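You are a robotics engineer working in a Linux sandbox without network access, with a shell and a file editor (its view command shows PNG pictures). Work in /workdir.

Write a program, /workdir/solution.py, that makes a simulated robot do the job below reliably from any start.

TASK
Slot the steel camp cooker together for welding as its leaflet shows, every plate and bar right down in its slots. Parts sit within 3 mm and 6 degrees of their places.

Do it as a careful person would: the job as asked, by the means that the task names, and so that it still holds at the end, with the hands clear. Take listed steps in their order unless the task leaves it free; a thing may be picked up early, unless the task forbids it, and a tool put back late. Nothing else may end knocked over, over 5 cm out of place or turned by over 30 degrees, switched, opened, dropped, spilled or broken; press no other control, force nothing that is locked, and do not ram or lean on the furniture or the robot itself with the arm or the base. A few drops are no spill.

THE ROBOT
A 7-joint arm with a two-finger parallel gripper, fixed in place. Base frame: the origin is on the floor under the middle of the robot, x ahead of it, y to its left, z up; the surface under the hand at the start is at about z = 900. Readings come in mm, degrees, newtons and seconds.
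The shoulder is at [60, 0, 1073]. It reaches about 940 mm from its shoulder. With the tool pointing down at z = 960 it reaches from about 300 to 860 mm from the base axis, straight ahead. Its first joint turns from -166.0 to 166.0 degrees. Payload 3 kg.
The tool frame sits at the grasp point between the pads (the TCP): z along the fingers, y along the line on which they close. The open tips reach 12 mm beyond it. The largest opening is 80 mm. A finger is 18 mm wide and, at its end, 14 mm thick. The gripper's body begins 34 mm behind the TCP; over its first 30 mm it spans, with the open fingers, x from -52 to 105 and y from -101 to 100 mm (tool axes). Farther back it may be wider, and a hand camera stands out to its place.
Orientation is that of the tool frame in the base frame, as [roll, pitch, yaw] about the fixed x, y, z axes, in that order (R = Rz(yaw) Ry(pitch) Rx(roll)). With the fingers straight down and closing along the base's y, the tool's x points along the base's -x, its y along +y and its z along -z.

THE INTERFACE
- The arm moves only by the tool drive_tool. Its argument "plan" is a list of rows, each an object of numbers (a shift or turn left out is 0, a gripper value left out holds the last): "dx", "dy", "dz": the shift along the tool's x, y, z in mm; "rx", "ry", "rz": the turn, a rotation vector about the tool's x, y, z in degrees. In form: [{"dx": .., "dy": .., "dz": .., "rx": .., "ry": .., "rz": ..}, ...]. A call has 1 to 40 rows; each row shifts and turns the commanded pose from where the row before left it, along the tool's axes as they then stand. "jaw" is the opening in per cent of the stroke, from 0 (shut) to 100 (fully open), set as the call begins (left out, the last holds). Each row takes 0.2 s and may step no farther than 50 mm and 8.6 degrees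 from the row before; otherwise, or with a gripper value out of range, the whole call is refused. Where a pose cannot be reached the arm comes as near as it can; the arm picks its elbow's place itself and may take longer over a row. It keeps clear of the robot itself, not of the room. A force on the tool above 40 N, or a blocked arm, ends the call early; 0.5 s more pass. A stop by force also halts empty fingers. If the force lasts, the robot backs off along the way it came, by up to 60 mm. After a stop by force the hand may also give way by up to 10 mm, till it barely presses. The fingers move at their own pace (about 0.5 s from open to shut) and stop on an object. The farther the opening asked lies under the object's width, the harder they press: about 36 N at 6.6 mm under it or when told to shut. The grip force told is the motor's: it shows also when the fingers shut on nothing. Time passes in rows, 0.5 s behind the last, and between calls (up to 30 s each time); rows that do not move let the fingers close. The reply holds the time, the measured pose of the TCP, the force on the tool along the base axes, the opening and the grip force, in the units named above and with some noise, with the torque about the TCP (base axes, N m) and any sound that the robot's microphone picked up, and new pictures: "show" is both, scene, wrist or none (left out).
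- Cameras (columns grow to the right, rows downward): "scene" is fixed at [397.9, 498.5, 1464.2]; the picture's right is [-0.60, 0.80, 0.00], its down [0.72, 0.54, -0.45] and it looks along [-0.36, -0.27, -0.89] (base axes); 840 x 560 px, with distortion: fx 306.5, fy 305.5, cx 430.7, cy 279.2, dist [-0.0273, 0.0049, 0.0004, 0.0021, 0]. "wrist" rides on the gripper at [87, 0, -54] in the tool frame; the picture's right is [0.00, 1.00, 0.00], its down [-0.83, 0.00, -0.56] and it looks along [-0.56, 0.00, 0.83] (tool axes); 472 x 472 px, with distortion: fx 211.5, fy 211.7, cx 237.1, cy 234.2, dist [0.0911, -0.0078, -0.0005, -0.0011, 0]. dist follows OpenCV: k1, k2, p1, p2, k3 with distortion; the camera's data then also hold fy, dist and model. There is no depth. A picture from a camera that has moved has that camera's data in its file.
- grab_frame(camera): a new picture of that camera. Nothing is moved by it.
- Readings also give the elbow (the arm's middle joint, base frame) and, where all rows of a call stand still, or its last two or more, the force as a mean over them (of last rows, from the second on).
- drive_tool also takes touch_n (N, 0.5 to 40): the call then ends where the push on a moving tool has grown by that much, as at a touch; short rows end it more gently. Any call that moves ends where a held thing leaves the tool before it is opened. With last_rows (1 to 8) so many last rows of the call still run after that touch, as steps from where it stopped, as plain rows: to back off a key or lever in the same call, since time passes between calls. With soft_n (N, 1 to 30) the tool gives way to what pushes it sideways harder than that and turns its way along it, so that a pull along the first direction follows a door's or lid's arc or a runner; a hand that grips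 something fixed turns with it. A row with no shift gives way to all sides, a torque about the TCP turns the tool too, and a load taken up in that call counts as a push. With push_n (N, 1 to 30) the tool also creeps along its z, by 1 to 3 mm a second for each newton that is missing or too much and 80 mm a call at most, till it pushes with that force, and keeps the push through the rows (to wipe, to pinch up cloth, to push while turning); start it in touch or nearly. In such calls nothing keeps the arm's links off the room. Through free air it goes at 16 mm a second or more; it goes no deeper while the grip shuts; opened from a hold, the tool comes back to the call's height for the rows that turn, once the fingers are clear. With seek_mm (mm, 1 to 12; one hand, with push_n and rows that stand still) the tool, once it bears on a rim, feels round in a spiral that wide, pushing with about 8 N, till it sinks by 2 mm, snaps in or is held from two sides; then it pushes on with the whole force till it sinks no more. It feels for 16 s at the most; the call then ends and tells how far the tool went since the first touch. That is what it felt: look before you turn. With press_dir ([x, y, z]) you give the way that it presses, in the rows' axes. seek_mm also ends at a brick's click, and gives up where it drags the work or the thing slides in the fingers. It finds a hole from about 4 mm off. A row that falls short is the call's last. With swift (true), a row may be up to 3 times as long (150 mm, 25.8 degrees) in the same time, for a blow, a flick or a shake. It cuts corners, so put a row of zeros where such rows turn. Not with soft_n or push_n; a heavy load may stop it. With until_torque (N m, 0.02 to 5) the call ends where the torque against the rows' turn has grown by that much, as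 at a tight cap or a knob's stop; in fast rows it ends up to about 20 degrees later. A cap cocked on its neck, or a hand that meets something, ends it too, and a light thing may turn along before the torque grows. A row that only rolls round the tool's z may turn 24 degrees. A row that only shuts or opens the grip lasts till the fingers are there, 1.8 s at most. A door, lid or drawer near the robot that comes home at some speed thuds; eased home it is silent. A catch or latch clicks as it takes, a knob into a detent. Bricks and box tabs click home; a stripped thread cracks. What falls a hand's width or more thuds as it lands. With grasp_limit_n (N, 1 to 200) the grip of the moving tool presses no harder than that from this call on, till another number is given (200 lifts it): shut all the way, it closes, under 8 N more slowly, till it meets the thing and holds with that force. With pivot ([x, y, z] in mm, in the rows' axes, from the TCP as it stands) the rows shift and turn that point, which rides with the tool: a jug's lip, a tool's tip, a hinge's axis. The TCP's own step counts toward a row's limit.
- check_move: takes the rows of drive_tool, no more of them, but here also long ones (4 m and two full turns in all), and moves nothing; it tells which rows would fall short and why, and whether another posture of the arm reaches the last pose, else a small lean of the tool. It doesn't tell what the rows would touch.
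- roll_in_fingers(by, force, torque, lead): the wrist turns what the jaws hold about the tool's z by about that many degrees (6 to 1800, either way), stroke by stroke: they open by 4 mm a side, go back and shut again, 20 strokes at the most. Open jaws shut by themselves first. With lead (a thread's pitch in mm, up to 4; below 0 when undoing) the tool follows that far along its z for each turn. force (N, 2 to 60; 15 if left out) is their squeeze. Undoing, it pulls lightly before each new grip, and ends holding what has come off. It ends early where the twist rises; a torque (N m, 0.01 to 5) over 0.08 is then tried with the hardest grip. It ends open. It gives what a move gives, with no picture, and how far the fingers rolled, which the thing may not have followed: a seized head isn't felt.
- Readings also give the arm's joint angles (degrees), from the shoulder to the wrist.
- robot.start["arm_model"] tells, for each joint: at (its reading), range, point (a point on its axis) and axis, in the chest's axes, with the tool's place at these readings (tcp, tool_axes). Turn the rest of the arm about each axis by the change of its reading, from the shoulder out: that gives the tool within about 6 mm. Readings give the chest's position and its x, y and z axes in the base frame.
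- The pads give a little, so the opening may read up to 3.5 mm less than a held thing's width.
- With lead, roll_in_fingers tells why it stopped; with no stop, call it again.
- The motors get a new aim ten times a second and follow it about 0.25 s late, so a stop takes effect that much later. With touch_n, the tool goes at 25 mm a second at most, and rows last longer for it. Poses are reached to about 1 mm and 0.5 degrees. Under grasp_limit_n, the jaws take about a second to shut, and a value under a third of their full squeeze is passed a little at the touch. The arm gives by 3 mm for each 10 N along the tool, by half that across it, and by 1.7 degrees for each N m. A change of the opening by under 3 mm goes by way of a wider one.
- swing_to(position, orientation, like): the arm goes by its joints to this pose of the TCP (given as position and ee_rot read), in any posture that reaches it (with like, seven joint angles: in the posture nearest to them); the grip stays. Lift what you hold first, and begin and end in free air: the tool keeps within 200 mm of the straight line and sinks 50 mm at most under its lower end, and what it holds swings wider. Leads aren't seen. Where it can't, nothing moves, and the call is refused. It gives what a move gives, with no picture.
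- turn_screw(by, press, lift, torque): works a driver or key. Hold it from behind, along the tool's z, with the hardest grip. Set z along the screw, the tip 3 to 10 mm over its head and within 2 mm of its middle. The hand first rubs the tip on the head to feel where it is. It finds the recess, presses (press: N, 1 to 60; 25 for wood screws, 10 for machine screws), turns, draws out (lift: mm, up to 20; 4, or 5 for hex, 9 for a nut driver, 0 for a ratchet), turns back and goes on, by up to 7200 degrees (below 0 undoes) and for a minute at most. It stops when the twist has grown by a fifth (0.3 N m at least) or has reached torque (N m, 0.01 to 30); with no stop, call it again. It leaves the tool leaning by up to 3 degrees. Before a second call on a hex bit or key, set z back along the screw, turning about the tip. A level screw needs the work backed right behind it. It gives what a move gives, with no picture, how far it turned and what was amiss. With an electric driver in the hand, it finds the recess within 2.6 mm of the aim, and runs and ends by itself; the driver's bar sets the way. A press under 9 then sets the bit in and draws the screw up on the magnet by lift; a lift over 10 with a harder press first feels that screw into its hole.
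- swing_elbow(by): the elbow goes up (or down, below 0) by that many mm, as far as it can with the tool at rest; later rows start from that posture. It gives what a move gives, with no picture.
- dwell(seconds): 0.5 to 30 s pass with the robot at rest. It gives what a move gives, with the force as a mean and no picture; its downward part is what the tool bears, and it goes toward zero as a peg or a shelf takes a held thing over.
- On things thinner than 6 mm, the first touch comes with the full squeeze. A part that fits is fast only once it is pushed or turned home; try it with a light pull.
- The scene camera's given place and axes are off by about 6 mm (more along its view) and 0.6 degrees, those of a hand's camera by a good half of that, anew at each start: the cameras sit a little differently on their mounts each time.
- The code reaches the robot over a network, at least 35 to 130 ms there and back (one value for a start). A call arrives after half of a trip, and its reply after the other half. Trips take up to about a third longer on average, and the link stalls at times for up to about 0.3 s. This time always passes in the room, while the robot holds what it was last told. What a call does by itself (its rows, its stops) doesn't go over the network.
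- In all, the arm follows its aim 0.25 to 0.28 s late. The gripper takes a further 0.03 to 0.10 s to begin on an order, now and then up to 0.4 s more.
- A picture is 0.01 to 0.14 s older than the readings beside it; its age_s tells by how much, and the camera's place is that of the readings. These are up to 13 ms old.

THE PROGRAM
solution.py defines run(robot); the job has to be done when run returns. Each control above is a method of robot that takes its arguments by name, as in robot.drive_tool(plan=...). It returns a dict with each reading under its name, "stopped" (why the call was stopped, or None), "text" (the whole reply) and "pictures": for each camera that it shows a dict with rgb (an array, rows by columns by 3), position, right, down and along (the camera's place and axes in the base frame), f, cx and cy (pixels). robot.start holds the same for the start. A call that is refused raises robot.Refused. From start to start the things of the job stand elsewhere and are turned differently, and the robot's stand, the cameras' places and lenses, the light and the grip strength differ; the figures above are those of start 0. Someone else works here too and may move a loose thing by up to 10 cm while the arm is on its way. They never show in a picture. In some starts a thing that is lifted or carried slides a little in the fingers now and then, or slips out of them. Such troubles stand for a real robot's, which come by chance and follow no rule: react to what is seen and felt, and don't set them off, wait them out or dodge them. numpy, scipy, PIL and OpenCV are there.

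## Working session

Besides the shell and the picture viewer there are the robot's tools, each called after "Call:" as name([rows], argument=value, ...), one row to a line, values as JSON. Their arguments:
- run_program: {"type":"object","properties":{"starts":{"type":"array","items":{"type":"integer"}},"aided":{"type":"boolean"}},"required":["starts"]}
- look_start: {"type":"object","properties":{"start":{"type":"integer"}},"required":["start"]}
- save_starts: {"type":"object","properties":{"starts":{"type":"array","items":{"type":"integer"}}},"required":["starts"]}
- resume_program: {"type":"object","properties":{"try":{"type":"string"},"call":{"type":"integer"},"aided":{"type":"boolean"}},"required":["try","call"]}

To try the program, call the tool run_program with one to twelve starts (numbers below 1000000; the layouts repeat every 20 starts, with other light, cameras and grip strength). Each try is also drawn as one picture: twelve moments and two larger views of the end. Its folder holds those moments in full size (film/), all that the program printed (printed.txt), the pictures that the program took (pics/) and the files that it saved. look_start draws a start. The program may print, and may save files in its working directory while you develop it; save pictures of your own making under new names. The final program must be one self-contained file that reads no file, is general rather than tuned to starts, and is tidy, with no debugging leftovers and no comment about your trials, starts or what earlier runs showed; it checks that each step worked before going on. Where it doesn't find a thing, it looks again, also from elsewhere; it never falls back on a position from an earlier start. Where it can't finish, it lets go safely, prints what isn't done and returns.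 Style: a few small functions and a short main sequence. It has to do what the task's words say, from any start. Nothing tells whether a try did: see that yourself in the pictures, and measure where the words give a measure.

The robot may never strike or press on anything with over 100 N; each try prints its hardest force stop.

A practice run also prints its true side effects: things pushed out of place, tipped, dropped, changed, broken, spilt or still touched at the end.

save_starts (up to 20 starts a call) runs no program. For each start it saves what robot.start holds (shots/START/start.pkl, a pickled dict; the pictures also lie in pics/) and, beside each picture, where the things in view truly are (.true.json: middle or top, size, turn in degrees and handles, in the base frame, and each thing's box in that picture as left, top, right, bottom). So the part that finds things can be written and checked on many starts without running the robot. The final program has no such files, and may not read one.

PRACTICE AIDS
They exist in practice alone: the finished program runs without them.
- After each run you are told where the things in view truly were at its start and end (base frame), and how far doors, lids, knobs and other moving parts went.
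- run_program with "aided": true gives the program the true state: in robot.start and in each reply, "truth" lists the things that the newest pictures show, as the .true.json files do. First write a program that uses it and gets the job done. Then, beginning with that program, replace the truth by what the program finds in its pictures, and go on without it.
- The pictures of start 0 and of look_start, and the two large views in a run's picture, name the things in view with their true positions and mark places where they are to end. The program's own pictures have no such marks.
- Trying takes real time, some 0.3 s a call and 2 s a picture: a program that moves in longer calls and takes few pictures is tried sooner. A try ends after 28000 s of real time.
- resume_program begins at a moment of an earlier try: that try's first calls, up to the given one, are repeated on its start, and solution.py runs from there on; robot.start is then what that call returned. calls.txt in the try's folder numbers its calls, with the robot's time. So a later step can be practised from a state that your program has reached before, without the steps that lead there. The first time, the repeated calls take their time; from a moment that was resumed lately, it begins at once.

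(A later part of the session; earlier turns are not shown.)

Call:
run_program(starts=[0,1,6,8,11,13,15,17,10,19], aided=true)

```text
start 0: the program ran to its end; ended at 42 s after 25 calls; force stops 0; side effects: none; picture: runs/006_start0/film.png
truly, at the start (base frame, mm): cooker base middle [438.0, 383.0, 913.0], turned 128.0 degrees; fire grate middle [424.0, 135.0, 915.0], turned -143.0 degrees; side plate middle [196.0, 408.0, 960.0], turned -45.0 degrees; side plate middle [238.0, 450.0, 960.0], turned -45.0 degrees; door plate middle [281.0, 493.0, 954.0], turned -45.0 degrees; vent plate middle [323.0, 535.0, 954.0], turned -45.0 degrees; pot bar middle [532.0, 192.0, 919.0], turned -45.0 degrees; pot bar middle [567.0, 228.0, 919.0], turned -45.0 degrees; pot bar middle [603.0, 263.0, 919.0], turned -45.0 degrees
truly, at the end (base frame, mm): cooker base middle [438.0, 383.0, 913.0], turned 128.0 degrees; fire grate middle [424.0, 135.0, 915.0], turned -143.0 degrees; side plate middle [196.0, 408.0, 960.0], turned -45.0 degrees; side plate middle [238.0, 450.0, 960.0], turned -45.0 degrees; door plate middle [281.0, 493.0, 954.0], turned -45.0 degrees; vent plate middle [323.0, 535.0, 954.0], turned -45.0 degrees; pot bar middle [532.0, 192.0, 919.0], turned -45.0 degrees; pot bar middle [567.0, 228.0, 919.0], turned -45.0 degrees; pot bar middle [603.0, 263.0, 919.0], turned -45.0 degrees; ear defenders middle [721.0, 438.0, 941.0], turned 45.0 degrees; knurled lock nut middle [691.0, 61.0, 1021.0], turned -45.0 degrees; new grinding disc middle [691.0, 61.0, 1011.0], turned -45.0 degrees
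go [ 182.3  414.2 1247.8] err [-0.1  0.   0.1] [0. 0. 0.] F [0.6, -0.5, 1.0] T [0.02, -0.02, -0.05] op 80.2 t 0.9 None [74.3, -22.5, -0.6, 116.1, -0.2, 86.4, 73.8]
go [ 378.1  322.3 1257.7] err [3.13 1.72 1.19] [ 0.04  0.   -0.22] F [0.0, 0.1, -0.5] T [0.02, -0.02, 0.0] op 80.2 t 3.5 None [69.5, -11.9, -21.1, 101.5, -3.7, 99.6, 3.3]
go [ 393.8  413.5 1191.3] err [-2.82 -1.91 -0.02] [0.05 0.1  0.17] F [0.0, 0.0, 0.7] T [0.0, 0.0, 0.0] op 80.2 t 7.3 None [62.8, -5.3, -16.2, 107.1, 13.6, 80.6, 79.0]
go [ 436.7  383.9 1062. ] err [ 0.42 -0.11 -0.7 ] [-0.2  -0.2   0.08] F [0.9, 0.1, 0.4] T [0.01, 0.01, -0.02] op 80.2 t 9.5 None [60.1, -1.2, -14.5, 121.5, -0.6, 59.4, 80.6]
go [ 444.8  389.9 1045.5] err [ 0.19  0.1  -1.3 ] [-0.09  0.1  -0.02] F [0.1, -0.4, 0.3] T [0.03, -0.04, -0.04] op 80.2 t 13.3 None [54.4, 13.8, -9.9, 102.0, 2.1, 84.4, -1.7]
go [ 439.1  381.9 1062. ] err [-0.14 -0.18  1.2 ] [ 0.1   0.2  -0.02] F [0.9, 0.5, -0.4] T [0.01, 0.06, -0.03] op 80.2 t 17.5 None [50.0, -1.2, -4.7, 121.3, -0.4, 59.8, -89.9]
go [ 422.6  374.  1062. ] err [ 0.1   0.22 -0.1 ] [ 0.1  -0.2  -0.02] F [-0.3, -0.3, -0.7] T [0.0, -0.03, 0.0] op 80.2 t 21.1 None [50.2, -3.8, -4.3, 124.4, -0.1, 59.6, -164.4]
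go [ 476.2  345.3 1191.3] err [-0.31  1.01 -0.92] [ 0.08 -0.1  -0.31] F [1.0, -0.9, -0.8] T [0.01, -0.01, -0.04] op 80.2 t 24.9 None [44.4, -4.4, 0.5, 107.0, -15.2, 77.7, -87.5]
go [ 438.1  375.4 1132. ] err [ 1.35 -0.07  1.  ] [0.2  0.2  0.48] F [0.3, 0.7, 0.4] T [0.01, 0.01, -0.02] op 80.2 t 27.6 None [43.0, -4.6, 1.7, 114.7, -0.2, 69.9, -45.1]
go [ 430.4  382.9 1132. ] err [-0.27 -0.95 -0.5 ] [-0.2   0.1  -0.12] F [0.2, -0.7, -0.9] T [-0.01, -0.02, -0.01] op 80.2 t 31.6 None [39.1, -5.0, 6.5, 115.3, 0.8, 69.6, 44.9]
go [ 456.3  388.  1050.3] err [-1.42  0.46  0.41] [ 0.15  0.1  -0.11] F [-0.4, 1.1, 0.3] T [-0.01, 0.02, -0.01] op 80.2 t 34.0 None [36.0, 16.2, 5.3, 97.9, 9.1, 88.8, 23.9]
go [ 444.4  359.9 1057.9] err [ 0.24  0.22 -1.23] [0.03 0.2  0.17] F [0.7, -0.7, -0.6] T [0.03, 0.0, 0.02] op 80.2 t 38.2 None [32.6, -4.7, 8.1, 127.4, 11.8, 53.5, -71.3]
go [ 434.5  383.  1057.7] err [1.01 0.52 0.29] [0.17 0.   0.17] F [-0.1, -0.4, 0.1] T [0.01, 0.01, 0.0] op 80.2 t 42.0 None [36.3, -4.4, 10.9, 127.7, -8.3, 50.0, -128.0]

start 1: the program ran to its end; ended at 40 s after 25 calls; force stops 0; side effects: none; picture: runs/006_start1/film.png
truly, at the start (base frame, mm): cooker base middle [396.0, 414.0, 913.0], turned 53.0 degrees; fire grate middle [641.0, 188.0, 915.0], turned 121.0 degrees; side plate middle [267.0, 549.0, 960.0], turned -45.0 degrees; side plate middle [309.0, 592.0, 960.0], turned -45.0 degrees; door plate middle [352.0, 634.0, 954.0], turned -45.0 degrees; vent plate middle [394.0, 677.0, 954.0], turned -45.0 degrees; pot bar middle [603.0, 334.0, 919.0], turned -45.0 degrees; pot bar middle [638.0, 369.0, 919.0], turned -45.0 degrees; pot bar middle [673.0, 404.0, 919.0], turned -45.0 degrees
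truly, at the end (base frame, mm): cooker base middle [396.0, 414.0, 913.0], turned 53.0 degrees; fire grate middle [641.0, 188.0, 915.0], turned 121.0 degrees; side plate middle [267.0, 549.0, 960.0], turned -45.0 degrees; side plate middle [309.0, 592.0, 960.0], turned -45.0 degrees; door plate middle [352.0, 634.0, 954.0], turned -45.0 degrees; vent plate middle [394.0, 677.0, 954.0], turned -45.0 degrees; pot bar middle [603.0, 334.0, 919.0], turned -45.0 degrees; pot bar middle [638.0, 369.0, 919.0], turned -45.0 degrees; pot bar middle [673.0, 404.0, 919.0], turned -45.0 degrees; knurled lock nut middle [762.0, 203.0, 1021.0], turned -45.0 degrees; new grinding disc middle [762.0, 203.0, 1011.0], turned -45.0 degrees; burnt brush block middle [673.0, 114.0, 914.0], turned -45.0 degrees
go [ 124.7  375.5 1220. ] err [-0.5 -0.1  0.5] [0. 0. 0.] F [-0.4, 0.3, -0.4] T [-0.02, -0.02, -0.01] op 80.2 t 1.0 None [76.0, -32.1, 3.2, 127.9, 1.7, 84.1, 78.6]
go [ 342.2  347.8 1257.7] err [ 0.66 -0.16 -0.61] [ 0.19 -0.1   0.04] F [0.3, -0.2, 0.1] T [0.01, 0.0, 0.01] op 80.2 t 3.8 None [76.3, -13.6, -21.8, 103.3, -4.5, 99.2, 4.3]
go [ 349.1  440.1 1191.3] err [-0.97  0.42  0.38] [0.06 0.2  0.13] F [0.2, -0.8, -0.4] T [0.02, 0.0, -0.02] op 80.2 t 7.4 None [69.0, -5.6, -16.8, 107.4, 13.6, 80.7, 79.0]
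go [ 394.6  414.8 1062. ] err [-0.1  -0.08 -0.6 ] [-0.    0.3   0.04] F [-0.1, -0.3, -0.1] T [0.01, -0.03, -0.01] op 80.2 t 9.5 None [66.0, -2.0, -14.9, 122.3, -0.3, 59.6, 80.4]
go [ 402.1  421.5 1045.5] err [ 0.89 -0.13 -0.2 ] [ 0.15 -0.2   0.13] F [0.1, 0.0, -0.5] T [0.01, -0.01, 0.05] op 80.2 t 13.1 None [60.7, 12.8, -10.7, 103.3, 1.9, 83.9, -1.4]
go [ 397.2  413.  1062. ] err [-0.54 -0.69  0.6 ] [-0.2   0.   -0.46] F [0.6, -0.1, 0.8] T [-0.01, 0.0, 0.02] op 80.2 t 17.1 None [56.4, -1.9, -5.6, 122.1, -0.3, 60.0, -90.4]
go [ 381.6  403.5 1062. ] err [-0.15  0.17 -0.4 ] [-0.    0.2   0.34] F [-0.4, 0.2, 0.1] T [-0.01, -0.02, 0.04] op 80.2 t 20.5 None [57.0, -4.9, -5.4, 125.8, -0.6, 58.9, -163.7]
go [ 437.7  380.2 1191.3] err [-0.29  1.03  0.08] [-0.16  0.1  -0.16] F [-0.8, -0.2, -0.5] T [0.0, 0.0, -0.01] op 80.2 t 24.0 None [56.4, -5.2, -5.6, 107.6, -16.0, 78.1, -86.9]
go [ 396.8  406.4 1132. ] err [ 0.91  0.09 -0.1 ] [-0.1  -0.1  -0.06] F [0.2, -0.1, -1.0] T [0.0, 0.0, -0.02] op 80.2 t 26.6 None [54.5, -5.5, -4.2, 115.9, -0.2, 69.6, -45.5]
go [ 388.4  413.2 1132. ] err [ 0.19 -0.11 -0.3 ] [ 0.1  -0.2  -0.16] F [0.3, 0.7, 0.2] T [0.05, -0.02, -0.01] op 80.2 t 30.4 None [49.6, -5.7, 1.9, 116.2, 0.0, 69.4, 45.4]
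go [ 413.7  420.8 1050.3] err [-0.24  0.31 -0.09] [-0.26  0.1   0.12] F [-0.2, -0.2, -0.7] T [0.04, 0.0, -0.01] op 80.2 t 32.6 None [50.2, 15.4, -4.7, 99.2, 11.6, 88.6, 22.0]
go [ 404.6  391.6 1057.9] err [-0.07  0.1   0.17] [ 0.09  0.1  -0.06] F [-0.7, 0.5, -1.1] T [-0.01, 0.0, 0.01] op 80.2 t 36.7 None [47.7, -5.7, -1.4, 128.5, 11.0, 53.3, -71.0]
go [ 392.5  413.6 1057.7] err [-0.81 -0.24  0.09] [-0.12 -0.2   0.14] F [0.7, -0.2, 0.4] T [-0.01, 0.0, 0.02] op 80.2 t 40.3 None [51.0, -5.3, 2.1, 128.7, -9.2, 50.4, -127.2]

start 6: the program ran to its end; ended at 40 s after 25 calls; force stops 0; side effects: none; picture: runs/006_start6/film.png
truly, at the start (base frame, mm): cooker base middle [564.0, 498.0, 913.0], turned -40.0 degrees; fire grate middle [663.0, 194.0, 915.0], turned 174.0 degrees; side plate middle [337.0, 549.0, 960.0], turned -45.0 degrees; side plate middle [380.0, 592.0, 960.0], turned -45.0 degrees; door plate middle [422.0, 634.0, 954.0], turned -45.0 degrees; vent plate middle [465.0, 677.0, 954.0], turned -45.0 degrees; pot bar middle [673.0, 334.0, 919.0], turned -45.0 degrees; pot bar middle [709.0, 369.0, 919.0], turned -45.0 degrees; pot bar middle [744.0, 404.0, 919.0], turned -45.0 degrees
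truly, at the end (base frame, mm): cooker base middle [564.0, 498.0, 913.0], turned -40.0 degrees; side plate middle [337.0, 549.0, 960.0], turned -45.0 degrees; side plate middle [380.0, 592.0, 960.0], turned -45.0 degrees; door plate middle [422.0, 634.0, 954.0], turned -45.0 degrees; vent plate middle [465.0, 677.0, 954.0], turned -45.0 degrees; pot bar middle [673.0, 334.0, 919.0], turned -45.0 degrees; pot bar middle [709.0, 369.0, 919.0], turned -45.0 degrees; pot bar middle [744.0, 404.0, 919.0], turned -45.0 degrees; ear defenders middle [863.0, 580.0, 941.0], turned 45.0 degrees; cooker leaflet middle [805.0, 741.0, 1220.0], turned -45.0 degrees; new grinding disc middle [832.0, 203.0, 1011.0], turned -45.0 degrees; burnt brush block middle [744.0, 114.0, 914.0], turned -45.0 degrees
go [ 271.5  352.2 1220. ] err [ 1.4 -1.2  0.6] [0. 0. 0.] F [0.3, 0.1, 0.0] T [-0.03, -0.02, 0.01] op 80.2 t 0.8 None [59.3, -26.8, -0.4, 123.8, -0.2, 83.0, 59.0]
go [ 503.3  438.  1257.7] err [ 0.18 -0.44 -2.21] [-0.03  0.2   0.15] F [-0.9, 0.1, -0.4] T [-0.01, 0.0, 0.01] op 80.2 t 3.5 None [50.4, 25.9, -9.2, 53.4, 3.8, 111.1, -1.7]
go [ 520.2  529.1 1191.3] err [-1.6   2.04  2.38] [ 0.04 -0.   -0.14] F [1.1, 0.0, 1.0] T [0.0, 0.0, 0.01] op 80.2 t 7.4 None [54.9, 34.5, -18.0, 52.6, 24.7, 97.7, 77.3]
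go [ 562.7  498.9 1062. ] err [ 0.2  -1.02 -0.6 ] [-0.1  -0.1   0.16] F [0.1, -0.5, 0.3] T [0.01, -0.04, 0.02] op 80.2 t 9.7 None [61.0, 31.4, -22.0, 77.8, 11.7, 72.9, 74.1]
go [ 570.9  504.8 1045.5] err [-1.8  -2.01  2.  ] [-2.3  -2.84 13.2 ] F [0.2, -0.1, -0.3] T [-0.01, 0.0, 0.02] op 80.2 t 12.6 None [46.0, 60.3, -7.1, 25.3, 7.7, 111.5, 12.2]
go [ 565.1  496.9 1062. ] err [-0.32  1.24  0.2 ] [-0.2  -0.1  -0.34] F [-0.6, -0.5, -0.5] T [0.01, -0.04, 0.0] op 80.2 t 17.0 None [35.8, 30.8, 11.9, 76.8, -6.2, 73.2, -87.1]
go [ 548.5  489.2 1062. ] err [ 0.11  0.23 -0.7 ] [-0.1   0.3   0.06] F [-0.8, 1.7, 0.1] T [-0.02, -0.03, -0.01] op 80.2 t 20.5 None [26.2, 28.1, 24.1, 83.4, -11.9, 70.8, -157.9]
go [ 601.7  459.8 1191.3] err [-0.64 -1.71 -0.92] [-0.09  0.   -0.04] F [0.1, -0.4, 0.0] T [0.05, 0.02, 0.01] op 80.2 t 24.1 None [38.4, 32.4, 10.3, 56.2, -20.5, 92.5, -88.3]
go [ 564.   490.4 1132. ] err [1.05 1.03 0.9 ] [-0.1   0.   -0.04] F [-0.1, 0.2, 0.4] T [0.02, 0.0, 0.02] op 80.2 t 26.8 None [40.0, 29.1, 6.0, 68.7, -2.9, 82.5, -44.1]
go [ 556.4  498.  1132. ] err [-0.47  0.05 -0.1 ] [-0.2  -0.1  -0.04] F [0.0, 0.9, 0.2] T [-0.05, -0.03, 0.02] op 80.2 t 30.8 None [48.4, 28.3, -4.7, 70.0, 2.3, 81.6, 44.3]
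go [ 582.4  502.8 1050.3] err [-9.58 -1.31 26.81] [-1.35 -7.97  4.85] F [-0.3, -0.6, -1.0] T [0.01, 0.01, 0.0] op 80.2 t 32.4 None [41.9, 56.9, -1.3, 27.4, 10.1, 110.4, 33.7]
go [ 570.1  474.8 1057.9] err [-0.17 -1.3   0.87] [-0.01  0.1  -0.04] F [0.3, 0.5, 0.3] T [0.03, -0.01, 0.03] op 80.2 t 36.5 None [31.2, 24.8, 11.7, 88.1, 4.4, 63.2, -64.9]
go [ 560.5  498.  1057.7] err [ 0.51  0.58 -0.71] [-0.33  0.1   0.15] F [0.1, -0.4, -0.8] T [-0.02, 0.01, 0.02] op 80.2 t 40.3 None [33.1, 26.1, 16.5, 87.3, -16.9, 61.9, -124.6]

start 8: the program ran to its end; ended at 40 s after 25 calls; force stops 0; side effects: none; picture: runs/006_start8/film.png
truly, at the start (base frame, mm): cooker base middle [524.0, 536.0, 913.0], turned 41.0 degrees; fire grate middle [413.0, 431.0, 915.0], turned 50.0 degrees; side plate middle [302.0, 585.0, 960.0], turned -45.0 degrees; side plate middle [344.0, 627.0, 960.0], turned -45.0 degrees; door plate middle [387.0, 670.0, 954.0], turned -45.0 degrees; vent plate middle [429.0, 712.0, 954.0], turned -45.0 degrees; pot bar middle [638.0, 369.0, 919.0], turned -45.0 degrees; pot bar middle [673.0, 404.0, 919.0], turned -45.0 degrees; pot bar middle [709.0, 440.0, 919.0], turned -45.0 degrees
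truly, at the end (base frame, mm): cooker base middle [524.0, 536.0, 913.0], turned 41.0 degrees; fire grate middle [413.0, 431.0, 915.0], turned 50.0 degrees; side plate middle [302.0, 585.0, 960.0], turned -45.0 degrees; side plate middle [344.0, 627.0, 960.0], turned -45.0 degrees; door plate middle [387.0, 670.0, 954.0], turned -45.0 degrees; vent plate middle [429.0, 712.0, 954.0], turned -45.0 degrees; pot bar middle [638.0, 369.0, 919.0], turned -45.0 degrees; pot bar middle [673.0, 404.0, 919.0], turned -45.0 degrees; pot bar middle [709.0, 440.0, 919.0], turned -45.0 degrees; ear defenders middle [827.0, 615.0, 941.0], turned 45.0 degrees
go [  30.6  402.3 1220. ] err [-0.3 -0.2  0.2] [0. 0. 0.] F [0.0, -0.1, 0.1] T [0.0, -0.03, -0.01] op 80.0 t 1.0 None [64.0, -31.1, 23.0, 124.6, 11.7, 84.6, 82.9]
go [ 468.2  471.5 1257.7] err [ 0.33  0.2  -0.61] [-0.05 -0.3   0.31] F [0.2, 0.3, -0.2] T [0.0, -0.02, 0.01] op 80.0 t 4.6 None [47.9, 25.6, 1.9, 53.5, -0.8, 110.7, 0.6]
go [ 477.9  563.6 1191.3] err [-0.82  0.54  0.08] [ 0.37  0.1  -0.27] F [0.6, 0.2, 0.9] T [-0.05, 0.02, 0.02] op 80.0 t 8.2 None [53.4, 33.9, -7.7, 52.6, 19.0, 97.0, 79.2]
go [ 522.6  536.8 1062. ] err [ 0.67 -0.02  1.5 ] [ 0.1  -0.1   0.02] F [-0.4, -0.6, -0.6] T [-0.01, 0.03, 0.04] op 80.0 t 10.3 None [58.0, 30.6, -11.8, 77.0, 6.1, 73.1, 76.9]
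go [ 530.3  543.3 1045.5] err [-1.94 -2.23  1.2 ] [-2.33 -2.76 12.96] F [-0.9, -0.8, -0.3] T [0.03, 0.0, -0.01] op 80.0 t 13.2 None [48.6, 59.9, -0.2, 25.9, 2.0, 111.2, 13.1]
go [ 525.2  535.  1062. ] err [-0.81  0.35  0.2 ] [-0.2   0.   -0.08] F [0.2, -0.3, -0.4] T [-0.04, 0.0, 0.0] op 80.0 t 17.4 None [37.7, 31.1, 15.4, 76.9, -8.2, 73.4, -85.9]
go [ 509.2  526.  1062. ] err [0.87 0.01 0.4 ] [ 0.    0.1  -0.18] F [-0.5, 0.4, -0.4] T [0.0, 0.02, 0.0] op 80.0 t 20.9 None [29.7, 28.5, 25.4, 82.8, -12.5, 71.4, -157.9]
go [ 564.6  500.9 1191.3] err [-0.59 -0.56 -0.22] [-0.03 -0.3   0.11] F [-0.8, 0.7, 0.7] T [-0.01, 0.0, 0.01] op 80.0 t 24.3 None [42.3, 32.9, 11.5, 55.3, -20.9, 92.9, -88.0]
go [ 524.5  528.4 1132. ] err [-0.05  0.61  0.9 ] [-0.    0.2   0.02] F [-0.6, -0.4, 0.2] T [-0.01, 0.03, -0.02] op 80.0 t 27.0 None [41.3, 29.3, 10.6, 68.7, -5.4, 82.6, -42.7]
go [ 516.4  535.5 1132. ] err [ 0.21 -0.25 -1.5 ] [ 0.   -0.2   0.02] F [-0.5, -0.5, 0.3] T [0.03, -0.01, -0.02] op 80.0 t 30.8 None [49.8, 28.5, -0.3, 69.8, 0.0, 81.6, 45.4]
go [ 542.   542.2 1050.3] err [-8.85 -4.62 23.01] [-0.87 -7.57  4.36] F [0.5, -1.0, 0.2] T [0.01, -0.02, -0.01] op 80.0 t 32.4 None [44.7, 57.5, 4.1, 26.9, 5.5, 110.7, 34.0]
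go [ 531.9  513.3 1057.9] err [-0.45  0.46  0.67] [ 0.12 -0.2   0.12] F [-0.5, 0.6, -0.4] T [0.0, 0.0, 0.03] op 80.0 t 36.4 None [29.6, 25.6, 19.3, 88.0, 0.9, 62.8, -62.7]
go [ 520.5  535.7 1057.7] err [-0.2   0.75 -0.21] [-0.    0.    0.02] F [0.0, -0.3, 0.3] T [0.0, 0.02, 0.01] op 80.0 t 40.1 None [29.9, 27.4, 26.3, 87.1, -21.8, 62.9, -122.0]

start 11: the program ran to its end; ended at 42 s after 25 calls; force stops 0; side effects: none; picture: runs/006_start11/film.png
truly, at the start (base frame, mm): cooker base middle [663.0, 96.0, 913.0], turned -11.0 degrees; fire grate middle [592.0, -169.0, 915.0], turned -157.0 degrees; side plate middle [627.0, 300.0, 960.0], turned -90.0 degrees; side plate middle [687.0, 300.0, 960.0], turned -90.0 degrees; door plate middle [747.0, 300.0, 954.0], turned -90.0 degrees; vent plate middle [807.0, 300.0, 954.0], turned -90.0 degrees; pot bar middle [712.0, -90.0, 919.0], turned -90.0 degrees; pot bar middle [762.0, -90.0, 919.0], turned -90.0 degrees; pot bar middle [812.0, -90.0, 919.0], turned -90.0 degrees
truly, at the end (base frame, mm): cooker base middle [663.0, 96.0, 913.0], turned -11.0 degrees; fire grate middle [592.0, -169.0, 915.0], turned -157.0 degrees; side plate middle [627.0, 300.0, 960.0], turned -90.0 degrees; side plate middle [687.0, 300.0, 960.0], turned -90.0 degrees; door plate middle [747.0, 300.0, 954.0], turned -90.0 degrees; vent plate middle [807.0, 300.0, 954.0], turned -90.0 degrees; pot bar middle [712.0, -90.0, 919.0], turned -90.0 degrees; pot bar middle [762.0, -90.0, 919.0], turned -90.0 degrees; pot bar middle [812.0, -90.0, 919.0], turned -90.0 degrees; left workbench drawer middle [695.0, -21.0, 778.0], slid to 0.0 (shut 0.0, open 415.0); knurled lock nut middle [732.0, -295.0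, 1021.0], turned -90.0 degrees; new grinding disc middle [732.0, -295.0, 1011.0], turned -90.0 degrees; ear defenders middle [1020.0, -50.0, 941.0], turned 0.0 degrees; burnt brush block middle [607.0, -295.0, 914.0], turned -90.0 degrees; cooker leaflet middle [1094.0, 105.0, 1220.0], turned -90.0 degrees
truly, parts that move: left workbench drawer slides from 0 (shut) to 415 (open) mm: 0 at the start, 0 to 0 on the way, 0 at the end
go [ 420.1  351.3 1220. ] err [ 0.   0.2 -1.1] [0. 0. 0.] F [-0.2, 0.5, -0.6] T [0.02, 0.01, 0.05] op 80.3 t 0.9 None [43.3, -10.5, 0.9, 108.7, 0.2, 81.8, 44.2]
go [ 578.8   82.6 1257.7] err [ 0.15 -0.69  2.19] [-0.03  0.1   0.14] F [0.8, 0.5, 0.7] T [-0.03, 0.02, 0.02] op 80.3 t 3.7 None [26.7, 2.1, -18.2, 86.4, 0.6, 101.7, -0.4]
go [ 645.5  146.8 1191.3] err [ 0.12  0.35 -1.92] [ 0.04 -0.1  -0.15] F [-0.1, 0.0, -0.4] T [-0.02, -0.01, -0.01] op 80.3 t 7.5 None [27.3, 9.5, -19.8, 89.8, 17.9, 84.6, 76.2]
go [ 662.5   97.5 1062. ] err [-0.98  1.99  0.4 ] [-0.1  -0.1  -0.15] F [-0.3, 0.7, -0.2] T [-0.01, 0.0, -0.01] op 80.3 t 9.7 None [32.3, 12.0, -24.6, 105.6, 5.4, 63.5, 76.5]
go [ 672.6   97.5 1045.5] err [ 0.63 -0.52  0.1 ] [-0.45 -0.1   0.14] F [0.5, 0.2, -0.3] T [-0.03, 0.0, -0.01] op 80.3 t 13.4 None [19.4, 28.0, -13.6, 81.4, 5.8, 91.4, -3.5]
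go [ 663.3   94.4 1062. ] err [ 0.35 -0.22  0.3 ] [-0.    0.3   0.15] F [0.1, 0.2, -0.6] T [0.01, -0.03, 0.02] op 80.3 t 17.6 None [12.0, 11.2, -3.2, 105.3, 0.3, 63.4, -90.2]
go [ 645.3   97.9 1062. ] err [-0.25  0.25  0.5 ] [ 0.1   0.1  -0.25] F [0.7, -0.3, -0.8] T [-0.03, -0.03, -0.03] op 80.3 t 21.1 None [6.8, 8.1, 2.8, 109.5, -0.3, 62.3, -164.6]
go [ 671.4   43.  1191.3] err [ 0.06 -0.18 -0.22] [-0.21  0.2   0.04] F [-0.7, -0.1, -0.3] T [0.0, 0.01, -0.01] op 80.3 t 24.7 None [10.3, 9.1, -1.8, 90.1, -15.1, 81.2, -88.0]
go [ 658.5   89.8 1132. ] err [ 0.18 -0.42  1.3 ] [-0.1  -0.4   0.05] F [0.1, -0.5, -0.9] T [0.0, -0.01, -0.02] op 80.3 t 27.5 None [10.8, 8.0, -2.6, 99.2, 0.7, 72.7, -45.9]
go [ 656.8  100.5 1132. ] err [-0.22  0.12 -0.9 ] [0.1  0.1  0.05] F [-0.6, -0.1, 0.5] T [0.04, 0.0, 0.0] op 80.3 t 31.4 None [15.3, 8.2, -6.2, 99.3, 0.9, 72.7, 44.9]
go [ 680.7   89.2 1050.3] err [-0.94 -0.51 -1.09] [0.08 0.1  0.04] F [0.5, -0.4, -0.4] T [0.0, 0.01, 0.01] op 80.3 t 33.8 None [11.4, 30.9, -9.3, 76.1, 14.5, 96.7, 22.1]
go [ 654.4   73.6 1057.9] err [0.98 0.09 0.57] [-0.09  0.1   0.05] F [-0.7, -1.1, -0.4] T [0.01, 0.02, 0.0] op 80.3 t 38.0 None [5.5, 7.4, -0.7, 112.3, 10.8, 56.6, -69.8]
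go [ 660.2   98.1 1057.7] err [-0.06  0.44  0.49] [-0.01 -0.1   0.05] F [0.1, -0.5, 0.4] T [0.0, 0.01, 0.0] op 80.3 t 41.7 None [6.7, 7.6, 4.5, 112.7, -9.8, 53.3, -127.4]

start 13: the program ran to its end; ended at 40 s after 25 calls; force stops 0; side effects: none; picture: runs/006_start13/film.png
truly, at the start (base frame, mm): cooker base middle [534.0, -98.0, 913.0], turned -83.0 degrees; fire grate middle [740.0, -58.0, 915.0], turned -111.0 degrees; side plate middle [477.0, 100.0, 960.0], turned -90.0 degrees; side plate middle [537.0, 100.0, 960.0], turned -90.0 degrees; door plate middle [597.0, 100.0, 954.0], turned -90.0 degrees; vent plate middle [657.0, 100.0, 954.0], turned -90.0 degrees; pot bar middle [562.0, -290.0, 919.0], turned -90.0 degrees; pot bar middle [612.0, -290.0, 919.0], turned -90.0 degrees; pot bar middle [662.0, -290.0, 919.0], turned -90.0 degrees; left workbench drawer middle [545.0, -221.0, 778.0], slid to 0.0 (shut 0.0, open 415.0)
truly, at the end (base frame, mm): cooker base middle [534.0, -98.0, 913.0], turned -83.0 degrees; fire grate middle [740.0, -58.0, 915.0], turned -111.0 degrees; side plate middle [477.0, 100.0, 960.0], turned -90.0 degrees; side plate middle [537.0, 100.0, 960.0], turned -90.0 degrees; door plate middle [597.0, 100.0, 954.0], turned -90.0 degrees; vent plate middle [657.0, 100.0, 954.0], turned -90.0 degrees; pot bar middle [562.0, -290.0, 919.0], turned -90.0 degrees; pot bar middle [612.0, -290.0, 919.0], turned -90.0 degrees; pot bar middle [662.0, -290.0, 919.0], turned -90.0 degrees; left workbench drawer middle [545.0, -221.0, 778.0], slid to 0.0 (shut 0.0, open 415.0); ear defenders middle [870.0, -250.0, 941.0], turned 0.0 degrees; knurled lock nut middle [582.0, -495.0, 1021.0],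 turned -90.0 degrees; new grinding disc middle [582.0, -495.0, 1011.0], turned -90.0 degrees; cooker leaflet middle [944.0, -95.0, 1220.0], turned -90.0 degrees; burnt brush block middle [457.0, -495.0, 914.0], turned -90.0 degrees
truly, parts that move: left workbench drawer slides from 0 (shut) to 415 (open) mm: 0 at the start, 0 to 0 on the way, 0 at the end
go [ 476.8  -55.6 1220. ] err [-0.3 -0.1  0.5] [ 0.  -0.1  0. ] F [0.9, -0.9, -0.3] T [0.02, 0.0, 0.03] op 79.9 t 1.0 None [-4.6, -25.1, -2.4, 122.4, -1.0, 82.6, -6.6]
go [ 450.5  -80.7 1257.7] err [-0.96 -0.17 -0.71] [-0.07  0.2  -0.18] F [0.0, 0.1, 0.1] T [-0.02, -0.04, 0.0] op 79.9 t 2.8 None [-7.5, -21.1, -3.3, 111.7, -0.9, 99.7, 0.9]
go [ 535.6  -44.3 1191.3] err [ 1.52 -0.07  0.78] [-0.06 -0.2   0.21] F [0.4, -0.4, 0.5] T [0.02, 0.02, -0.02] op 79.9 t 6.5 None [-14.7, -13.8, 3.2, 116.3, 15.6, 80.5, 77.3]
go [ 534.   -96.4 1062. ] err [-0.75  1.3  -0.3 ] [-0.1   0.2   0.12] F [-0.1, 0.1, -0.2] T [0.0, -0.02, -0.01] op 79.9 t 8.7 None [-16.9, -10.5, 5.3, 131.9, 1.3, 58.5, 79.4]
go [ 543.5 -100.  1045.5] err [ 0.81 -0.64  0.5 ] [ 0.26 -0.   -0.17] F [-0.3, 0.4, 1.1] T [0.02, 0.0, 0.0] op 79.9 t 12.4 None [-13.9, 4.3, 2.3, 114.3, -0.4, 81.4, 0.0]
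go [ 533.7  -99.6 1062. ] err [ 0.72 -0.43 -0.4 ] [ 0.   -0.1   0.02] F [0.0, 0.9, -0.5] T [0.02, -0.02, -0.01] op 79.9 t 16.4 None [-11.0, -10.0, -0.9, 131.5, -0.1, 58.6, -90.2]
go [ 518.1  -90.  1062. ] err [-0.55  0.69 -0.4 ] [-0.    0.1   0.12] F [0.5, 0.0, -1.0] T [0.0, 0.02, 0.01] op 79.9 t 19.9 None [-3.4, -13.4, -7.4, 135.0, -2.1, 58.3, -162.6]
go [ 523.1 -150.6 1191.3] err [ 0.07 -1.52 -0.92] [-0.13  0.1   0.11] F [-0.4, 0.6, 0.8] T [0.03, -0.02, 0.02] op 79.9 t 23.4 None [-16.7, -13.9, 3.8, 117.2, -14.6, 76.9, -87.8]
go [ 527.6 -102.2 1132. ] err [0.38 0.69 0.6 ] [ 0.    0.1  -0.18] F [0.0, -1.3, -0.3] T [-0.01, 0.0, -0.02] op 79.9 t 26.1 None [-18.0, -14.2, 5.3, 125.0, 1.3, 69.2, -46.8]
go [ 529.8  -91.6 1132. ] err [-0.11 -0.08  0.6 ] [ 0.1  -0.   -0.18] F [-0.1, -0.1, 0.2] T [-0.03, -0.02, -0.01] op 79.9 t 30.0 None [-25.6, -14.6, 13.3, 125.0, 3.5, 69.3, 42.7]
go [ 548.2 -110.6 1050.3] err [-0.69  0.13 -0.69] [-0.45 -0.1   0.11] F [-0.3, 0.9, 1.0] T [-0.03, 0.01, -0.01] op 79.9 t 32.3 None [-26.1, 6.6, 9.5, 111.3, 9.7, 84.8, 22.6]
go [ 518.1 -115.9 1057.9] err [ 0.15 -0.99  1.17] [-0.11  0.1  -0.08] F [-0.1, 0.5, 0.5] T [0.01, -0.02, -0.01] op 79.9 t 36.4 None [-25.2, -14.0, 7.8, 137.0, 13.7, 53.7, -73.7]
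go [ 532.1  -95.1 1057.7] err [ 0.63  0.87 -0.31] [-0.2  -0.    0.02] F [-0.6, -0.3, -0.1] T [0.02, -0.01, -0.04] op 79.9 t 40.1 None [-16.8, -13.6, 7.4, 137.7, -7.5, 49.4, -128.2]

start 15: the program ran to its end; ended at 42 s after 25 calls; force stops 0; side effects: none; picture: runs/006_start15/film.png
truly, at the start (base frame, mm): cooker base middle [538.0, 463.0, 913.0], turned -51.0 degrees; fire grate middle [640.0, 138.0, 915.0], turned 175.0 degrees; side plate middle [302.0, 514.0, 960.0], turned -45.0 degrees; side plate middle [344.0, 556.0, 960.0], turned -45.0 degrees; door plate middle [387.0, 599.0, 954.0], turned -45.0 degrees; vent plate middle [429.0, 641.0, 954.0], turned -45.0 degrees; pot bar middle [638.0, 298.0, 919.0], turned -45.0 degrees; pot bar middle [673.0, 334.0, 919.0], turned -45.0 degrees; pot bar middle [709.0, 369.0, 919.0], turned -45.0 degrees
truly, at the end (base frame, mm): cooker base middle [538.0, 463.0, 913.0], turned -51.0 degrees; side plate middle [302.0, 514.0, 960.0], turned -45.0 degrees; side plate middle [344.0, 556.0, 960.0], turned -45.0 degrees; door plate middle [387.0, 599.0, 954.0], turned -45.0 degrees; vent plate middle [429.0, 641.0, 954.0], turned -45.0 degrees; pot bar middle [638.0, 298.0, 919.0], turned -45.0 degrees; pot bar middle [673.0, 334.0, 919.0], turned -45.0 degrees; pot bar middle [709.0, 369.0, 919.0], turned -45.0 degrees; ear defenders middle [827.0, 544.0, 941.0], turned 45.0 degrees; cooker leaflet middle [822.0, 651.0, 1220.0], turned -45.0 degrees; knurled lock nut middle [797.0, 167.0, 1021.0], turned -45.0 degrees; new grinding disc middle [797.0, 167.0, 1011.0], turned -45.0 degrees
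go [  38.2  471.3 1220. ] err [ 0.5 -0.4  1. ] [-0.   0.   0.1] F [0.1, -0.7, -0.5] T [-0.01, -0.02, 0.0] op 79.9 t 0.8 None [66.1, -17.7, 22.6, 114.0, 6.8, 82.4, 86.8]
go [ 476.7  403.6 1257.7] err [ 1.38 -0.75 -1.01] [ 0.02 -0.1  -0.11] F [-1.1, 0.4, 0.1] T [0.0, -0.01, -0.01] op 79.9 t 4.4 None [46.2, 13.5, -2.7, 71.6, 0.6, 104.8, -0.7]
go [ 494.5  494.5 1191.3] err [-0.12  1.11 -0.42] [ 0.   -0.2  -0.01] F [-0.7, -0.2, 0.8] T [0.0, 0.02, 0.01] op 79.9 t 8.1 None [53.2, 21.2, -11.6, 72.9, 18.6, 89.5, 77.4]
go [ 536.7  463.9 1062. ] err [-2.81  0.06  1.5 ] [ 0.3   0.3  -0.11] F [0.4, -0.8, 0.2] T [0.01, -0.01, -0.03] op 79.9 t 10.2 None [55.9, 21.4, -13.7, 91.2, 5.6, 68.4, 76.8]
go [ 545.   469.7 1045.5] err [ 1.24  1.36 -1.5 ] [-0.03 -0.3   0.08] F [-0.4, -0.3, 0.4] T [0.01, -0.02, 0.03] op 79.9 t 13.8 None [45.7, 41.6, -2.7, 58.4, 1.6, 99.7, -0.7]
go [ 539.1  461.9 1062. ] err [-1.01 -1.05 -0.2 ] [ 0.    0.2  -0.01] F [1.1, -0.4, -0.7] T [0.0, 0.0, 0.01] op 79.9 t 17.9 None [34.3, 21.2, 11.4, 91.6, -4.6, 67.7, -87.3]
go [ 522.4  454.3 1062. ] err [ 1.1   1.48 -0.6 ] [ 0.   -0.1   0.09] F [0.1, 0.2, -0.1] T [0.03, -0.01, 0.02] op 79.9 t 21.4 None [27.5, 19.3, 19.6, 95.3, -6.9, 66.7, -160.2]
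go [ 575.4  424.4 1191.3] err [-0.86 -0.83 -2.12] [ 0.26  0.1  -0.21] F [-0.4, 0.5, -0.5] T [-0.01, 0.02, 0.0] op 79.9 t 24.9 None [36.5, 20.3, 9.6, 75.0, -18.5, 85.4, -87.2]
go [ 537.9  455.4 1132. ] err [ 0.22 -0.87  2.1 ] [-0.4   0.3   0.19] F [0.0, 0.2, 0.8] T [0.0, 0.0, 0.0] op 79.9 t 27.6 None [36.7, 19.1, 8.3, 83.6, -2.7, 77.9, -43.7]
go [ 530.4  463.1 1132. ] err [0.43 0.58 0.8 ] [-0.2   0.   -0.11] F [-0.1, 0.9, -0.1] T [0.02, 0.01, -0.02] op 79.9 t 31.4 None [47.1, 18.7, -3.1, 84.4, 1.2, 76.8, 44.7]
go [ 556.4  467.6 1050.3] err [-0.33 -1.62  2.81] [-0.16 -0.    0.35] F [-0.1, 0.1, -0.2] T [-0.02, 0.02, 0.0] op 79.9 t 33.7 None [38.9, 46.5, 1.3, 49.3, 10.3, 106.6, 27.3]
go [ 543.8  439.7 1057.9] err [-0.04  1.06 -3.43] [-0.12  0.2  -0.11] F [0.2, 0.0, 0.1] T [0.0, 0.04, 0.0] op 79.9 t 37.8 None [27.7, 17.4, 14.1, 99.7, 5.4, 59.2, -65.8]
go [ 534.5  463.1 1057.7] err [-0.09 -0.16  0.19] [ 0.2   0.2  -0.01] F [-0.3, -0.5, 0.0] T [0.0, 0.01, 0.0] op 79.9 t 41.5 None [27.2, 17.9, 21.0, 99.8, -16.4, 57.4, -124.1]

start 17: the program ran to its end; ended at 42 s after 25 calls; force stops 0; side effects: none; picture: runs/006_start17/film.png
truly, at the start (base frame, mm): cooker base middle [332.0, 416.0, 913.0], turned -44.0 degrees; fire grate middle [464.0, 558.0, 915.0], turned 26.0 degrees; side plate middle [161.0, 514.0, 960.0], turned -45.0 degrees; side plate middle [203.0, 556.0, 960.0], turned -45.0 degrees; door plate middle [245.0, 599.0, 954.0], turned -45.0 degrees; vent plate middle [288.0, 641.0, 954.0], turned -45.0 degrees; pot bar middle [496.0, 298.0, 919.0], turned -45.0 degrees; pot bar middle [532.0, 334.0, 919.0], turned -45.0 degrees; pot bar middle [567.0, 369.0, 919.0], turned -45.0 degrees; knurled lock nut middle [656.0,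 167.0, 1021.0], turned -45.0 degrees; new grinding disc middle [656.0, 167.0, 1011.0], turned -45.0 degrees; burnt brush block middle [567.0, 79.0, 914.0], turned -45.0 degrees; clogged dust filter middle [610.0, 37.0, 914.0], turned -45.0 degrees
truly, at the end (base frame, mm): cooker base middle [332.0, 416.0, 913.0], turned -44.0 degrees; fire grate middle [464.0, 558.0, 915.0], turned 26.0 degrees; side plate middle [161.0, 514.0, 960.0], turned -45.0 degrees; side plate middle [203.0, 556.0, 960.0], turned -45.0 degrees; door plate middle [245.0, 599.0, 954.0], turned -45.0 degrees; vent plate middle [288.0, 641.0, 954.0], turned -45.0 degrees; pot bar middle [496.0, 298.0, 919.0], turned -45.0 degrees; pot bar middle [532.0, 334.0, 919.0], turned -45.0 degrees; ear defenders middle [686.0, 544.0, 941.0], turned 45.0 degrees; cooker leaflet middle [628.0, 715.0, 1220.0], turned -45.0 degrees
go [ 416.9   66.  1255.3] err [0.  0.1 0. ] [0. 0. 0.] F [0.1, -0.2, 0.6] T [-0.01, 0.03, -0.03] op 80.1 t 0.9 None [3.3, -34.4, 5.0, 124.3, 2.8, 90.0, 7.5]
go [ 285.3  344.6 1257.7] err [-0.61  0.7  -0.21] [-0.09  0.   -0.08] F [-0.1, 0.3, -0.6] T [0.02, 0.02, -0.02] op 80.1 t 3.9 None [24.9, -21.3, 25.4, 109.3, 7.6, 100.0, -8.2]
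go [ 282.6  437.1 1191.3] err [ 1.06 -0.43 -0.12] [-0.13  0.1   0.12] F [-0.4, -0.7, -0.1] T [0.02, -0.03, -0.02] op 80.1 t 7.7 None [16.4, -14.8, 36.1, 113.7, 23.4, 83.1, 70.7]
go [ 330.5  416.6 1062. ] err [ 0.17 -0.13  1.3 ] [-0.1  -0.1  -0.28] F [-0.5, 0.8, 0.0] T [0.0, 0.0, 0.04] op 80.1 t 9.9 None [13.9, -10.9, 41.5, 129.1, 8.3, 59.4, 73.5]
go [ 337.3  424.1 1045.5] err [-0.41 -0.11 -0.9 ] [-0.01  0.3   0.3 ] F [-0.2, -0.6, -0.3] T [0.02, -0.01, -0.03] op 80.1 t 13.6 None [17.7, 8.6, 40.9, 111.5, -4.8, 82.4, 4.3]
go [ 333.3  415.1 1062. ] err [ 0.26 -0.03  0.  ] [0.2  0.   0.02] F [-0.7, -0.4, 0.8] T [0.01, 0.03, 0.02] op 80.1 t 17.8 None [19.2, -10.0, 36.2, 129.2, 6.8, 58.9, -95.4]
go [ 318.7  404.1 1062. ] err [0.2 0.6 0.3] [-0.1   0.1  -0.18] F [-0.7, 0.6, -0.2] T [-0.02, 0.0, -0.04] op 80.1 t 21.4 None [25.5, -12.7, 30.6, 132.3, 7.4, 58.9, -170.3]
go [ 376.9  386.6 1191.3] err [-0.54 -1.22 -0.72] [ 0.02 -0.   -0.08] F [0.9, 0.5, 0.5] T [0.01, 0.04, 0.0] op 80.1 t 24.9 None [9.8, -16.6, 41.0, 115.6, -4.2, 75.2, -96.1]
go [ 333.6  408.5 1132. ] err [0.24 0.77 0.4 ] [-0.1   0.1   0.12] F [0.1, -0.2, 0.1] T [-0.02, 0.0, -0.02] op 80.1 t 27.9 None [8.1, -16.6, 43.8, 122.2, 12.1, 70.5, -55.2]
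go [ 324.5  414.4 1132. ] err [ 0.17 -0.24  0.1 ] [-0.1   0.1  -0.08] F [0.0, -0.2, -0.2] T [-0.01, 0.01, 0.01] op 80.1 t 31.9 None [-7.8, -24.1, 57.3, 122.0, 21.2, 72.8, 28.6]
go [ 349.   424.6 1050.3] err [-0.25  0.73  0.41] [ 0.13  0.1  -0.07] F [0.4, -0.4, -0.4] T [0.0, 0.01, 0.03] op 80.1 t 34.3 None [-7.8, 19.7, 66.0, 107.8, -4.5, 85.6, 34.6]
go [ 342.8  394.6 1057.9] err [ 0.08 -0.4   0.17] [ 0.19  0.1  -0.08] F [0.5, -0.3, 0.4] T [0.0, -0.01, -0.01] op 80.1 t 38.5 None [-3.5, -19.5, 52.2, 134.1, 29.4, 57.9, -85.1]
go [ 328.6  415.3 1057.7] err [ 0.03 -0.08  0.19] [0.03 0.   0.42] F [0.4, -0.5, 0.5] T [0.0, 0.01, 0.01] op 80.1 t 42.2 None [5.8, -18.5, 51.3, 135.5, 9.7, 49.5, -140.8]

start 10: the program ran to its end; ended at 43 s after 25 calls; force stops 0; side effects: none; picture: runs/006_start10/film.png
truly, at the start (base frame, mm): cooker base middle [404.0, 325.0, 913.0], turned -37.0 degrees; fire grate middle [538.0, 76.0, 915.0], turned 93.0 degrees; side plate middle [231.0, 443.0, 960.0], turned -45.0 degrees; side plate middle [274.0, 486.0, 960.0], turned -45.0 degrees; door plate middle [316.0, 528.0, 954.0], turned -45.0 degrees; vent plate middle [359.0, 571.0, 954.0], turned -45.0 degrees; pot bar middle [567.0, 228.0, 919.0], turned -45.0 degrees; pot bar middle [603.0, 263.0, 919.0], turned -45.0 degrees; pot bar middle [638.0, 298.0, 919.0], turned -45.0 degrees
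truly, at the end (base frame, mm): cooker base middle [404.0, 325.0, 913.0], turned -37.0 degrees; fire grate middle [538.0, 76.0, 915.0], turned 93.0 degrees; side plate middle [231.0, 443.0, 960.0], turned -45.0 degrees; side plate middle [274.0, 486.0, 960.0], turned -45.0 degrees; door plate middle [316.0, 528.0, 954.0], turned -45.0 degrees; vent plate middle [359.0, 571.0, 954.0], turned -45.0 degrees; pot bar middle [567.0, 228.0, 919.0], turned -45.0 degrees; pot bar middle [603.0, 263.0, 919.0], turned -45.0 degrees; pot bar middle [638.0, 298.0, 919.0], turned -45.0 degrees; knurled lock nut middle [726.0, 97.0, 1021.0], turned -45.0 degrees; new grinding disc middle [726.0, 97.0, 1011.0], turned -45.0 degrees; burnt brush block middle [638.0, 8.0, 914.0], turned -45.0 degrees
go [ 197.7  510.9 1220. ] err [-0.9  0.8 -0.6] [0. 0. 0.] F [0.1, 1.1, 0.0] T [0.0, 0.01, -0.04] op 79.8 t 1.1 None [73.6, -5.8, 1.3, 103.5, 0.1, 82.3, 74.9]
go [ 342.   266.4 1257.7] err [ 1.61 -1.11 -1.21] [-0.21 -0.    0.07] F [-0.8, 0.3, 0.0] T [-0.01, -0.02, 0.02] op 79.8 t 3.9 None [67.2, -24.5, -18.6, 113.2, -6.2, 100.1, 7.1]
go [ 360.9  357.  1191.3] err [-1.71 -0.93  1.28] [ 0.23 -0.1  -0.12] F [0.4, 0.7, 0.2] T [-0.03, 0.02, -0.02] op 79.8 t 7.7 None [59.6, -16.7, -13.6, 118.7, 11.1, 79.8, 80.8]
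go [ 402.7  326.  1062. ] err [0.68 0.55 0.2 ] [-0.1  -0.    0.17] F [0.1, -0.4, -0.1] T [-0.02, 0.04, 0.01] op 79.8 t 9.9 None [54.6, -12.2, -10.6, 133.5, -2.7, 58.4, 82.4]
go [ 411.   331.7 1045.5] err [-0.65  0.84 -0.1 ] [-0.06 -0.3  -0.12] F [-0.7, 0.6, -0.3] T [0.01, 0.02, -0.01] op 79.8 t 13.7 None [56.2, 2.3, -12.9, 117.0, 0.5, 80.5, -0.4]
go [ 405.1  323.8 1062. ] err [ 0.4  -0.84  0.8 ] [-0.1  -0.1  -0.13] F [0.6, 0.0, -0.2] T [-0.01, 0.02, 0.02] op 79.8 t 17.9 None [63.3, -12.8, -19.4, 133.4, -4.9, 58.9, -86.6]
go [ 388.3  316.5 1062. ] err [ 0.7   0.38 -0.3 ] [-0.1   0.1   0.17] F [-0.8, 0.5, -1.4] T [0.01, -0.04, 0.02] op 79.8 t 21.5 None [72.5, -16.8, -27.2, 136.4, -9.0, 58.9, -157.2]
go [ 440.9  286.  1191.3] err [-0.47 -1.07 -0.12] [-0.29  0.2  -0.41] F [-0.1, 0.6, -0.7] T [-0.01, 0.0, -0.02] op 79.8 t 25.1 None [57.5, -16.3, -12.9, 118.8, -19.2, 78.5, -84.5]
go [ 403.8  317.4 1132. ] err [-0.48  2.53 -0.6 ] [-0.1  -0.2   0.27] F [0.0, -0.1, 0.2] T [-0.04, 0.0, -0.02] op 79.8 t 28.0 None [56.4, -16.2, -12.4, 126.9, -3.4, 68.9, -42.3]
go [ 396.4  325.2 1132. ] err [ 0.53 -1.12  0.6 ] [-0.1  -0.2  -0.13] F [0.2, -0.2, -0.4] T [-0.02, -0.01, -0.01] op 79.8 t 32.0 None [44.3, -16.3, -0.3, 127.2, -0.2, 68.9, 45.5]
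go [ 422.5  329.4 1050.3] err [-0.68  0.41 -1.99] [ 0.21  0.3  -0.02] F [0.1, -0.4, 0.2] T [-0.02, 0.01, -0.01] op 79.8 t 34.4 None [42.9, 5.2, -4.8, 113.2, 10.5, 85.0, 21.5]
go [ 409.5  301.7 1057.9] err [1.05 0.43 1.07] [ 0.03 -0.    0.17] F [0.6, -0.7, -0.6] T [0.0, -0.02, 0.02] op 79.8 t 38.6 None [49.9, -16.1, -11.4, 139.1, 7.4, 52.6, -68.7]
go [ 400.5  325.1 1057.7] err [-0.69 -0.7  -0.31] [ 0.22  0.3  -0.13] F [1.1, 0.3, 0.0] T [-0.02, 0.01, -0.04] op 79.8 t 42.4 None [56.1, -16.1, -10.1, 140.0, -13.5, 49.5, -124.0]

start 19: the program ran to its end; ended at 41 s after 25 calls; force stops 0; side effects: none; picture: runs/006_start19/film.png
truly, at the start (base frame, mm): cooker base middle [332.0, 493.0, 913.0], turned 133.0 degrees; fire grate middle [457.0, 602.0, 915.0], turned 6.0 degrees; side plate middle [161.0, 585.0, 960.0], turned -45.0 degrees; side plate middle [203.0, 627.0, 960.0], turned -45.0 degrees; door plate middle [245.0, 670.0, 954.0], turned -45.0 degrees; vent plate middle [288.0, 712.0, 954.0], turned -45.0 degrees; pot bar middle [496.0, 369.0, 919.0], turned -45.0 degrees; pot bar middle [532.0, 404.0, 919.0], turned -45.0 degrees; pot bar middle [567.0, 440.0, 919.0], turned -45.0 degrees
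truly, at the end (base frame, mm): cooker base middle [332.0, 493.0, 913.0], turned 133.0 degrees; fire grate middle [457.0, 602.0, 915.0], turned 6.0 degrees; side plate middle [161.0, 585.0, 960.0], turned -45.0 degrees; side plate middle [203.0, 627.0, 960.0], turned -45.0 degrees; door plate middle [245.0, 670.0, 954.0], turned -45.0 degrees; vent plate middle [288.0, 712.0, 954.0], turned -45.0 degrees; pot bar middle [496.0, 369.0, 919.0], turned -45.0 degrees; pot bar middle [532.0, 404.0, 919.0], turned -45.0 degrees; pot bar middle [567.0, 440.0, 919.0], turned -45.0 degrees; ear defenders middle [686.0, 615.0, 941.0], turned 45.0 degrees; new grinding disc middle [655.0, 238.0, 1011.0], turned -45.0 degrees; cooker leaflet middle [628.0, 777.0, 1220.0], turned -45.0 degrees; burnt brush block middle [567.0, 150.0, 914.0], turned -45.0 degrees
go [ 238.2  322.9 1220. ] err [ 1.   0.  -0.6] [0. 0. 0.] F [0.8, 0.6, 0.2] T [0.01, 0.04, -0.02] op 79.8 t 1.0 None [9.0, -45.3, 35.2, 128.3, 24.2, 91.1, 35.9]
go [ 290.8  418.3 1257.7] err [-1.19  0.49  0.69] [ 0.18 -0.1   0.11] F [-0.9, 1.8, 0.5] T [-0.03, 0.02, 0.04] op 79.8 t 4.0 None [14.9, -10.0, 41.6, 97.4, 5.6, 99.9, -5.0]
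go [ 281.2  510.4 1191.3] err [-0.5   0.02 -0.12] [ 0.32 -0.   -0.08] F [0.8, 0.1, -0.4] T [-0.02, -0.02, 0.02] op 79.8 t 7.6 None [15.3, 0.3, 46.3, 100.8, 14.7, 82.1, 77.9]
go [ 330.5  493.5 1062. ] err [-0.79 -0.32 -0.6 ] [-0.4   0.2  -0.19] F [0.4, 0.4, 0.1] T [-0.01, 0.01, -0.01] op 79.8 t 9.7 None [16.6, 4.0, 45.5, 116.6, -2.9, 60.3, 82.1]
go [ 336.7  501.5 1045.5] err [ 0.42 -0.09  0.4 ] [-0.31  0.1   0.29] F [0.6, -0.1, -0.3] T [0.0, 0.0, 0.0] op 79.8 t 13.3 None [17.6, 26.7, 52.1, 94.8, -17.3, 89.0, 13.0]
go [ 333.4  492.2 1062. ] err [ 0.4   0.57 -0.4 ] [-0.1   0.3   0.01] F [-0.5, 0.8, -0.4] T [0.04, -0.02, 0.0] op 79.8 t 17.4 None [-16.4, 20.6, 83.7, 115.0, -23.0, 64.6, -73.9]
go [ 319.6  480.1 1062. ] err [ 0.07  0.16 -0.2 ] [ 0.   -0.1   0.01] F [-0.7, 1.0, -0.6] T [0.02, -0.02, -0.02] op 79.8 t 20.8 None [-21.5, 37.5, 95.2, 117.1, -39.7, 71.9, -136.5]
go [ 379.   467.1 1191.3] err [0.29 0.44 0.28] [ 0.17 -0.1   0.11] F [0.3, 0.2, 0.7] T [0.01, 0.01, 0.05] op 79.8 t 24.3 None [-26.0, 10.6, 92.5, 101.0, -25.7, 81.7, -80.1]
go [ 334.1  485.7 1132. ] err [-0.62 -0.37 -0.1 ] [-0.5   0.2  -0.19] F [0.2, 0.3, 0.2] T [-0.03, -0.02, 0.0] op 79.8 t 26.9 None [-29.1, 8.5, 93.3, 109.5, -8.7, 71.6, -39.3]
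go [ 324.7  490.9 1132. ] err [-0.17 -0.28 -0.5 ] [ 0.   -0.3   0.11] F [-0.1, -0.3, 0.6] T [0.02, -0.01, 0.01] op 79.8 t 30.7 None [-39.6, 2.7, 102.4, 110.2, -3.0, 70.2, 47.9]
go [ 348.3  502.8 1050.3] err [ 0.33 -0.32  0.71] [ 0.09 -0.1   0.01] F [0.8, -0.5, -0.1] T [0.0, 0.0, 0.05] op 79.8 t 33.0 None [-78.6, -32.9, 122.2, 89.5, 32.1, 98.2, 8.1]
go [ 344.4  472.5 1057.9] err [-0.19  0.33 -0.53] [-0.08  0.1   0.11] F [0.1, 1.0, -0.3] T [-0.02, -0.02, 0.0] op 79.8 t 37.0 None [-62.8, 1.2, 119.7, 122.6, 9.8, 54.1, -69.6]
go [ 328.6  492.  1057.7] err [ 0.47 -0.53 -0.21] [ 0.38 -0.1   0.11] F [0.5, 0.2, -0.4] T [0.0, -0.02, -0.02] op 79.8 t 40.7 None [-54.6, 0.9, 117.7, 123.1, -10.1, 50.7, -127.0]
```

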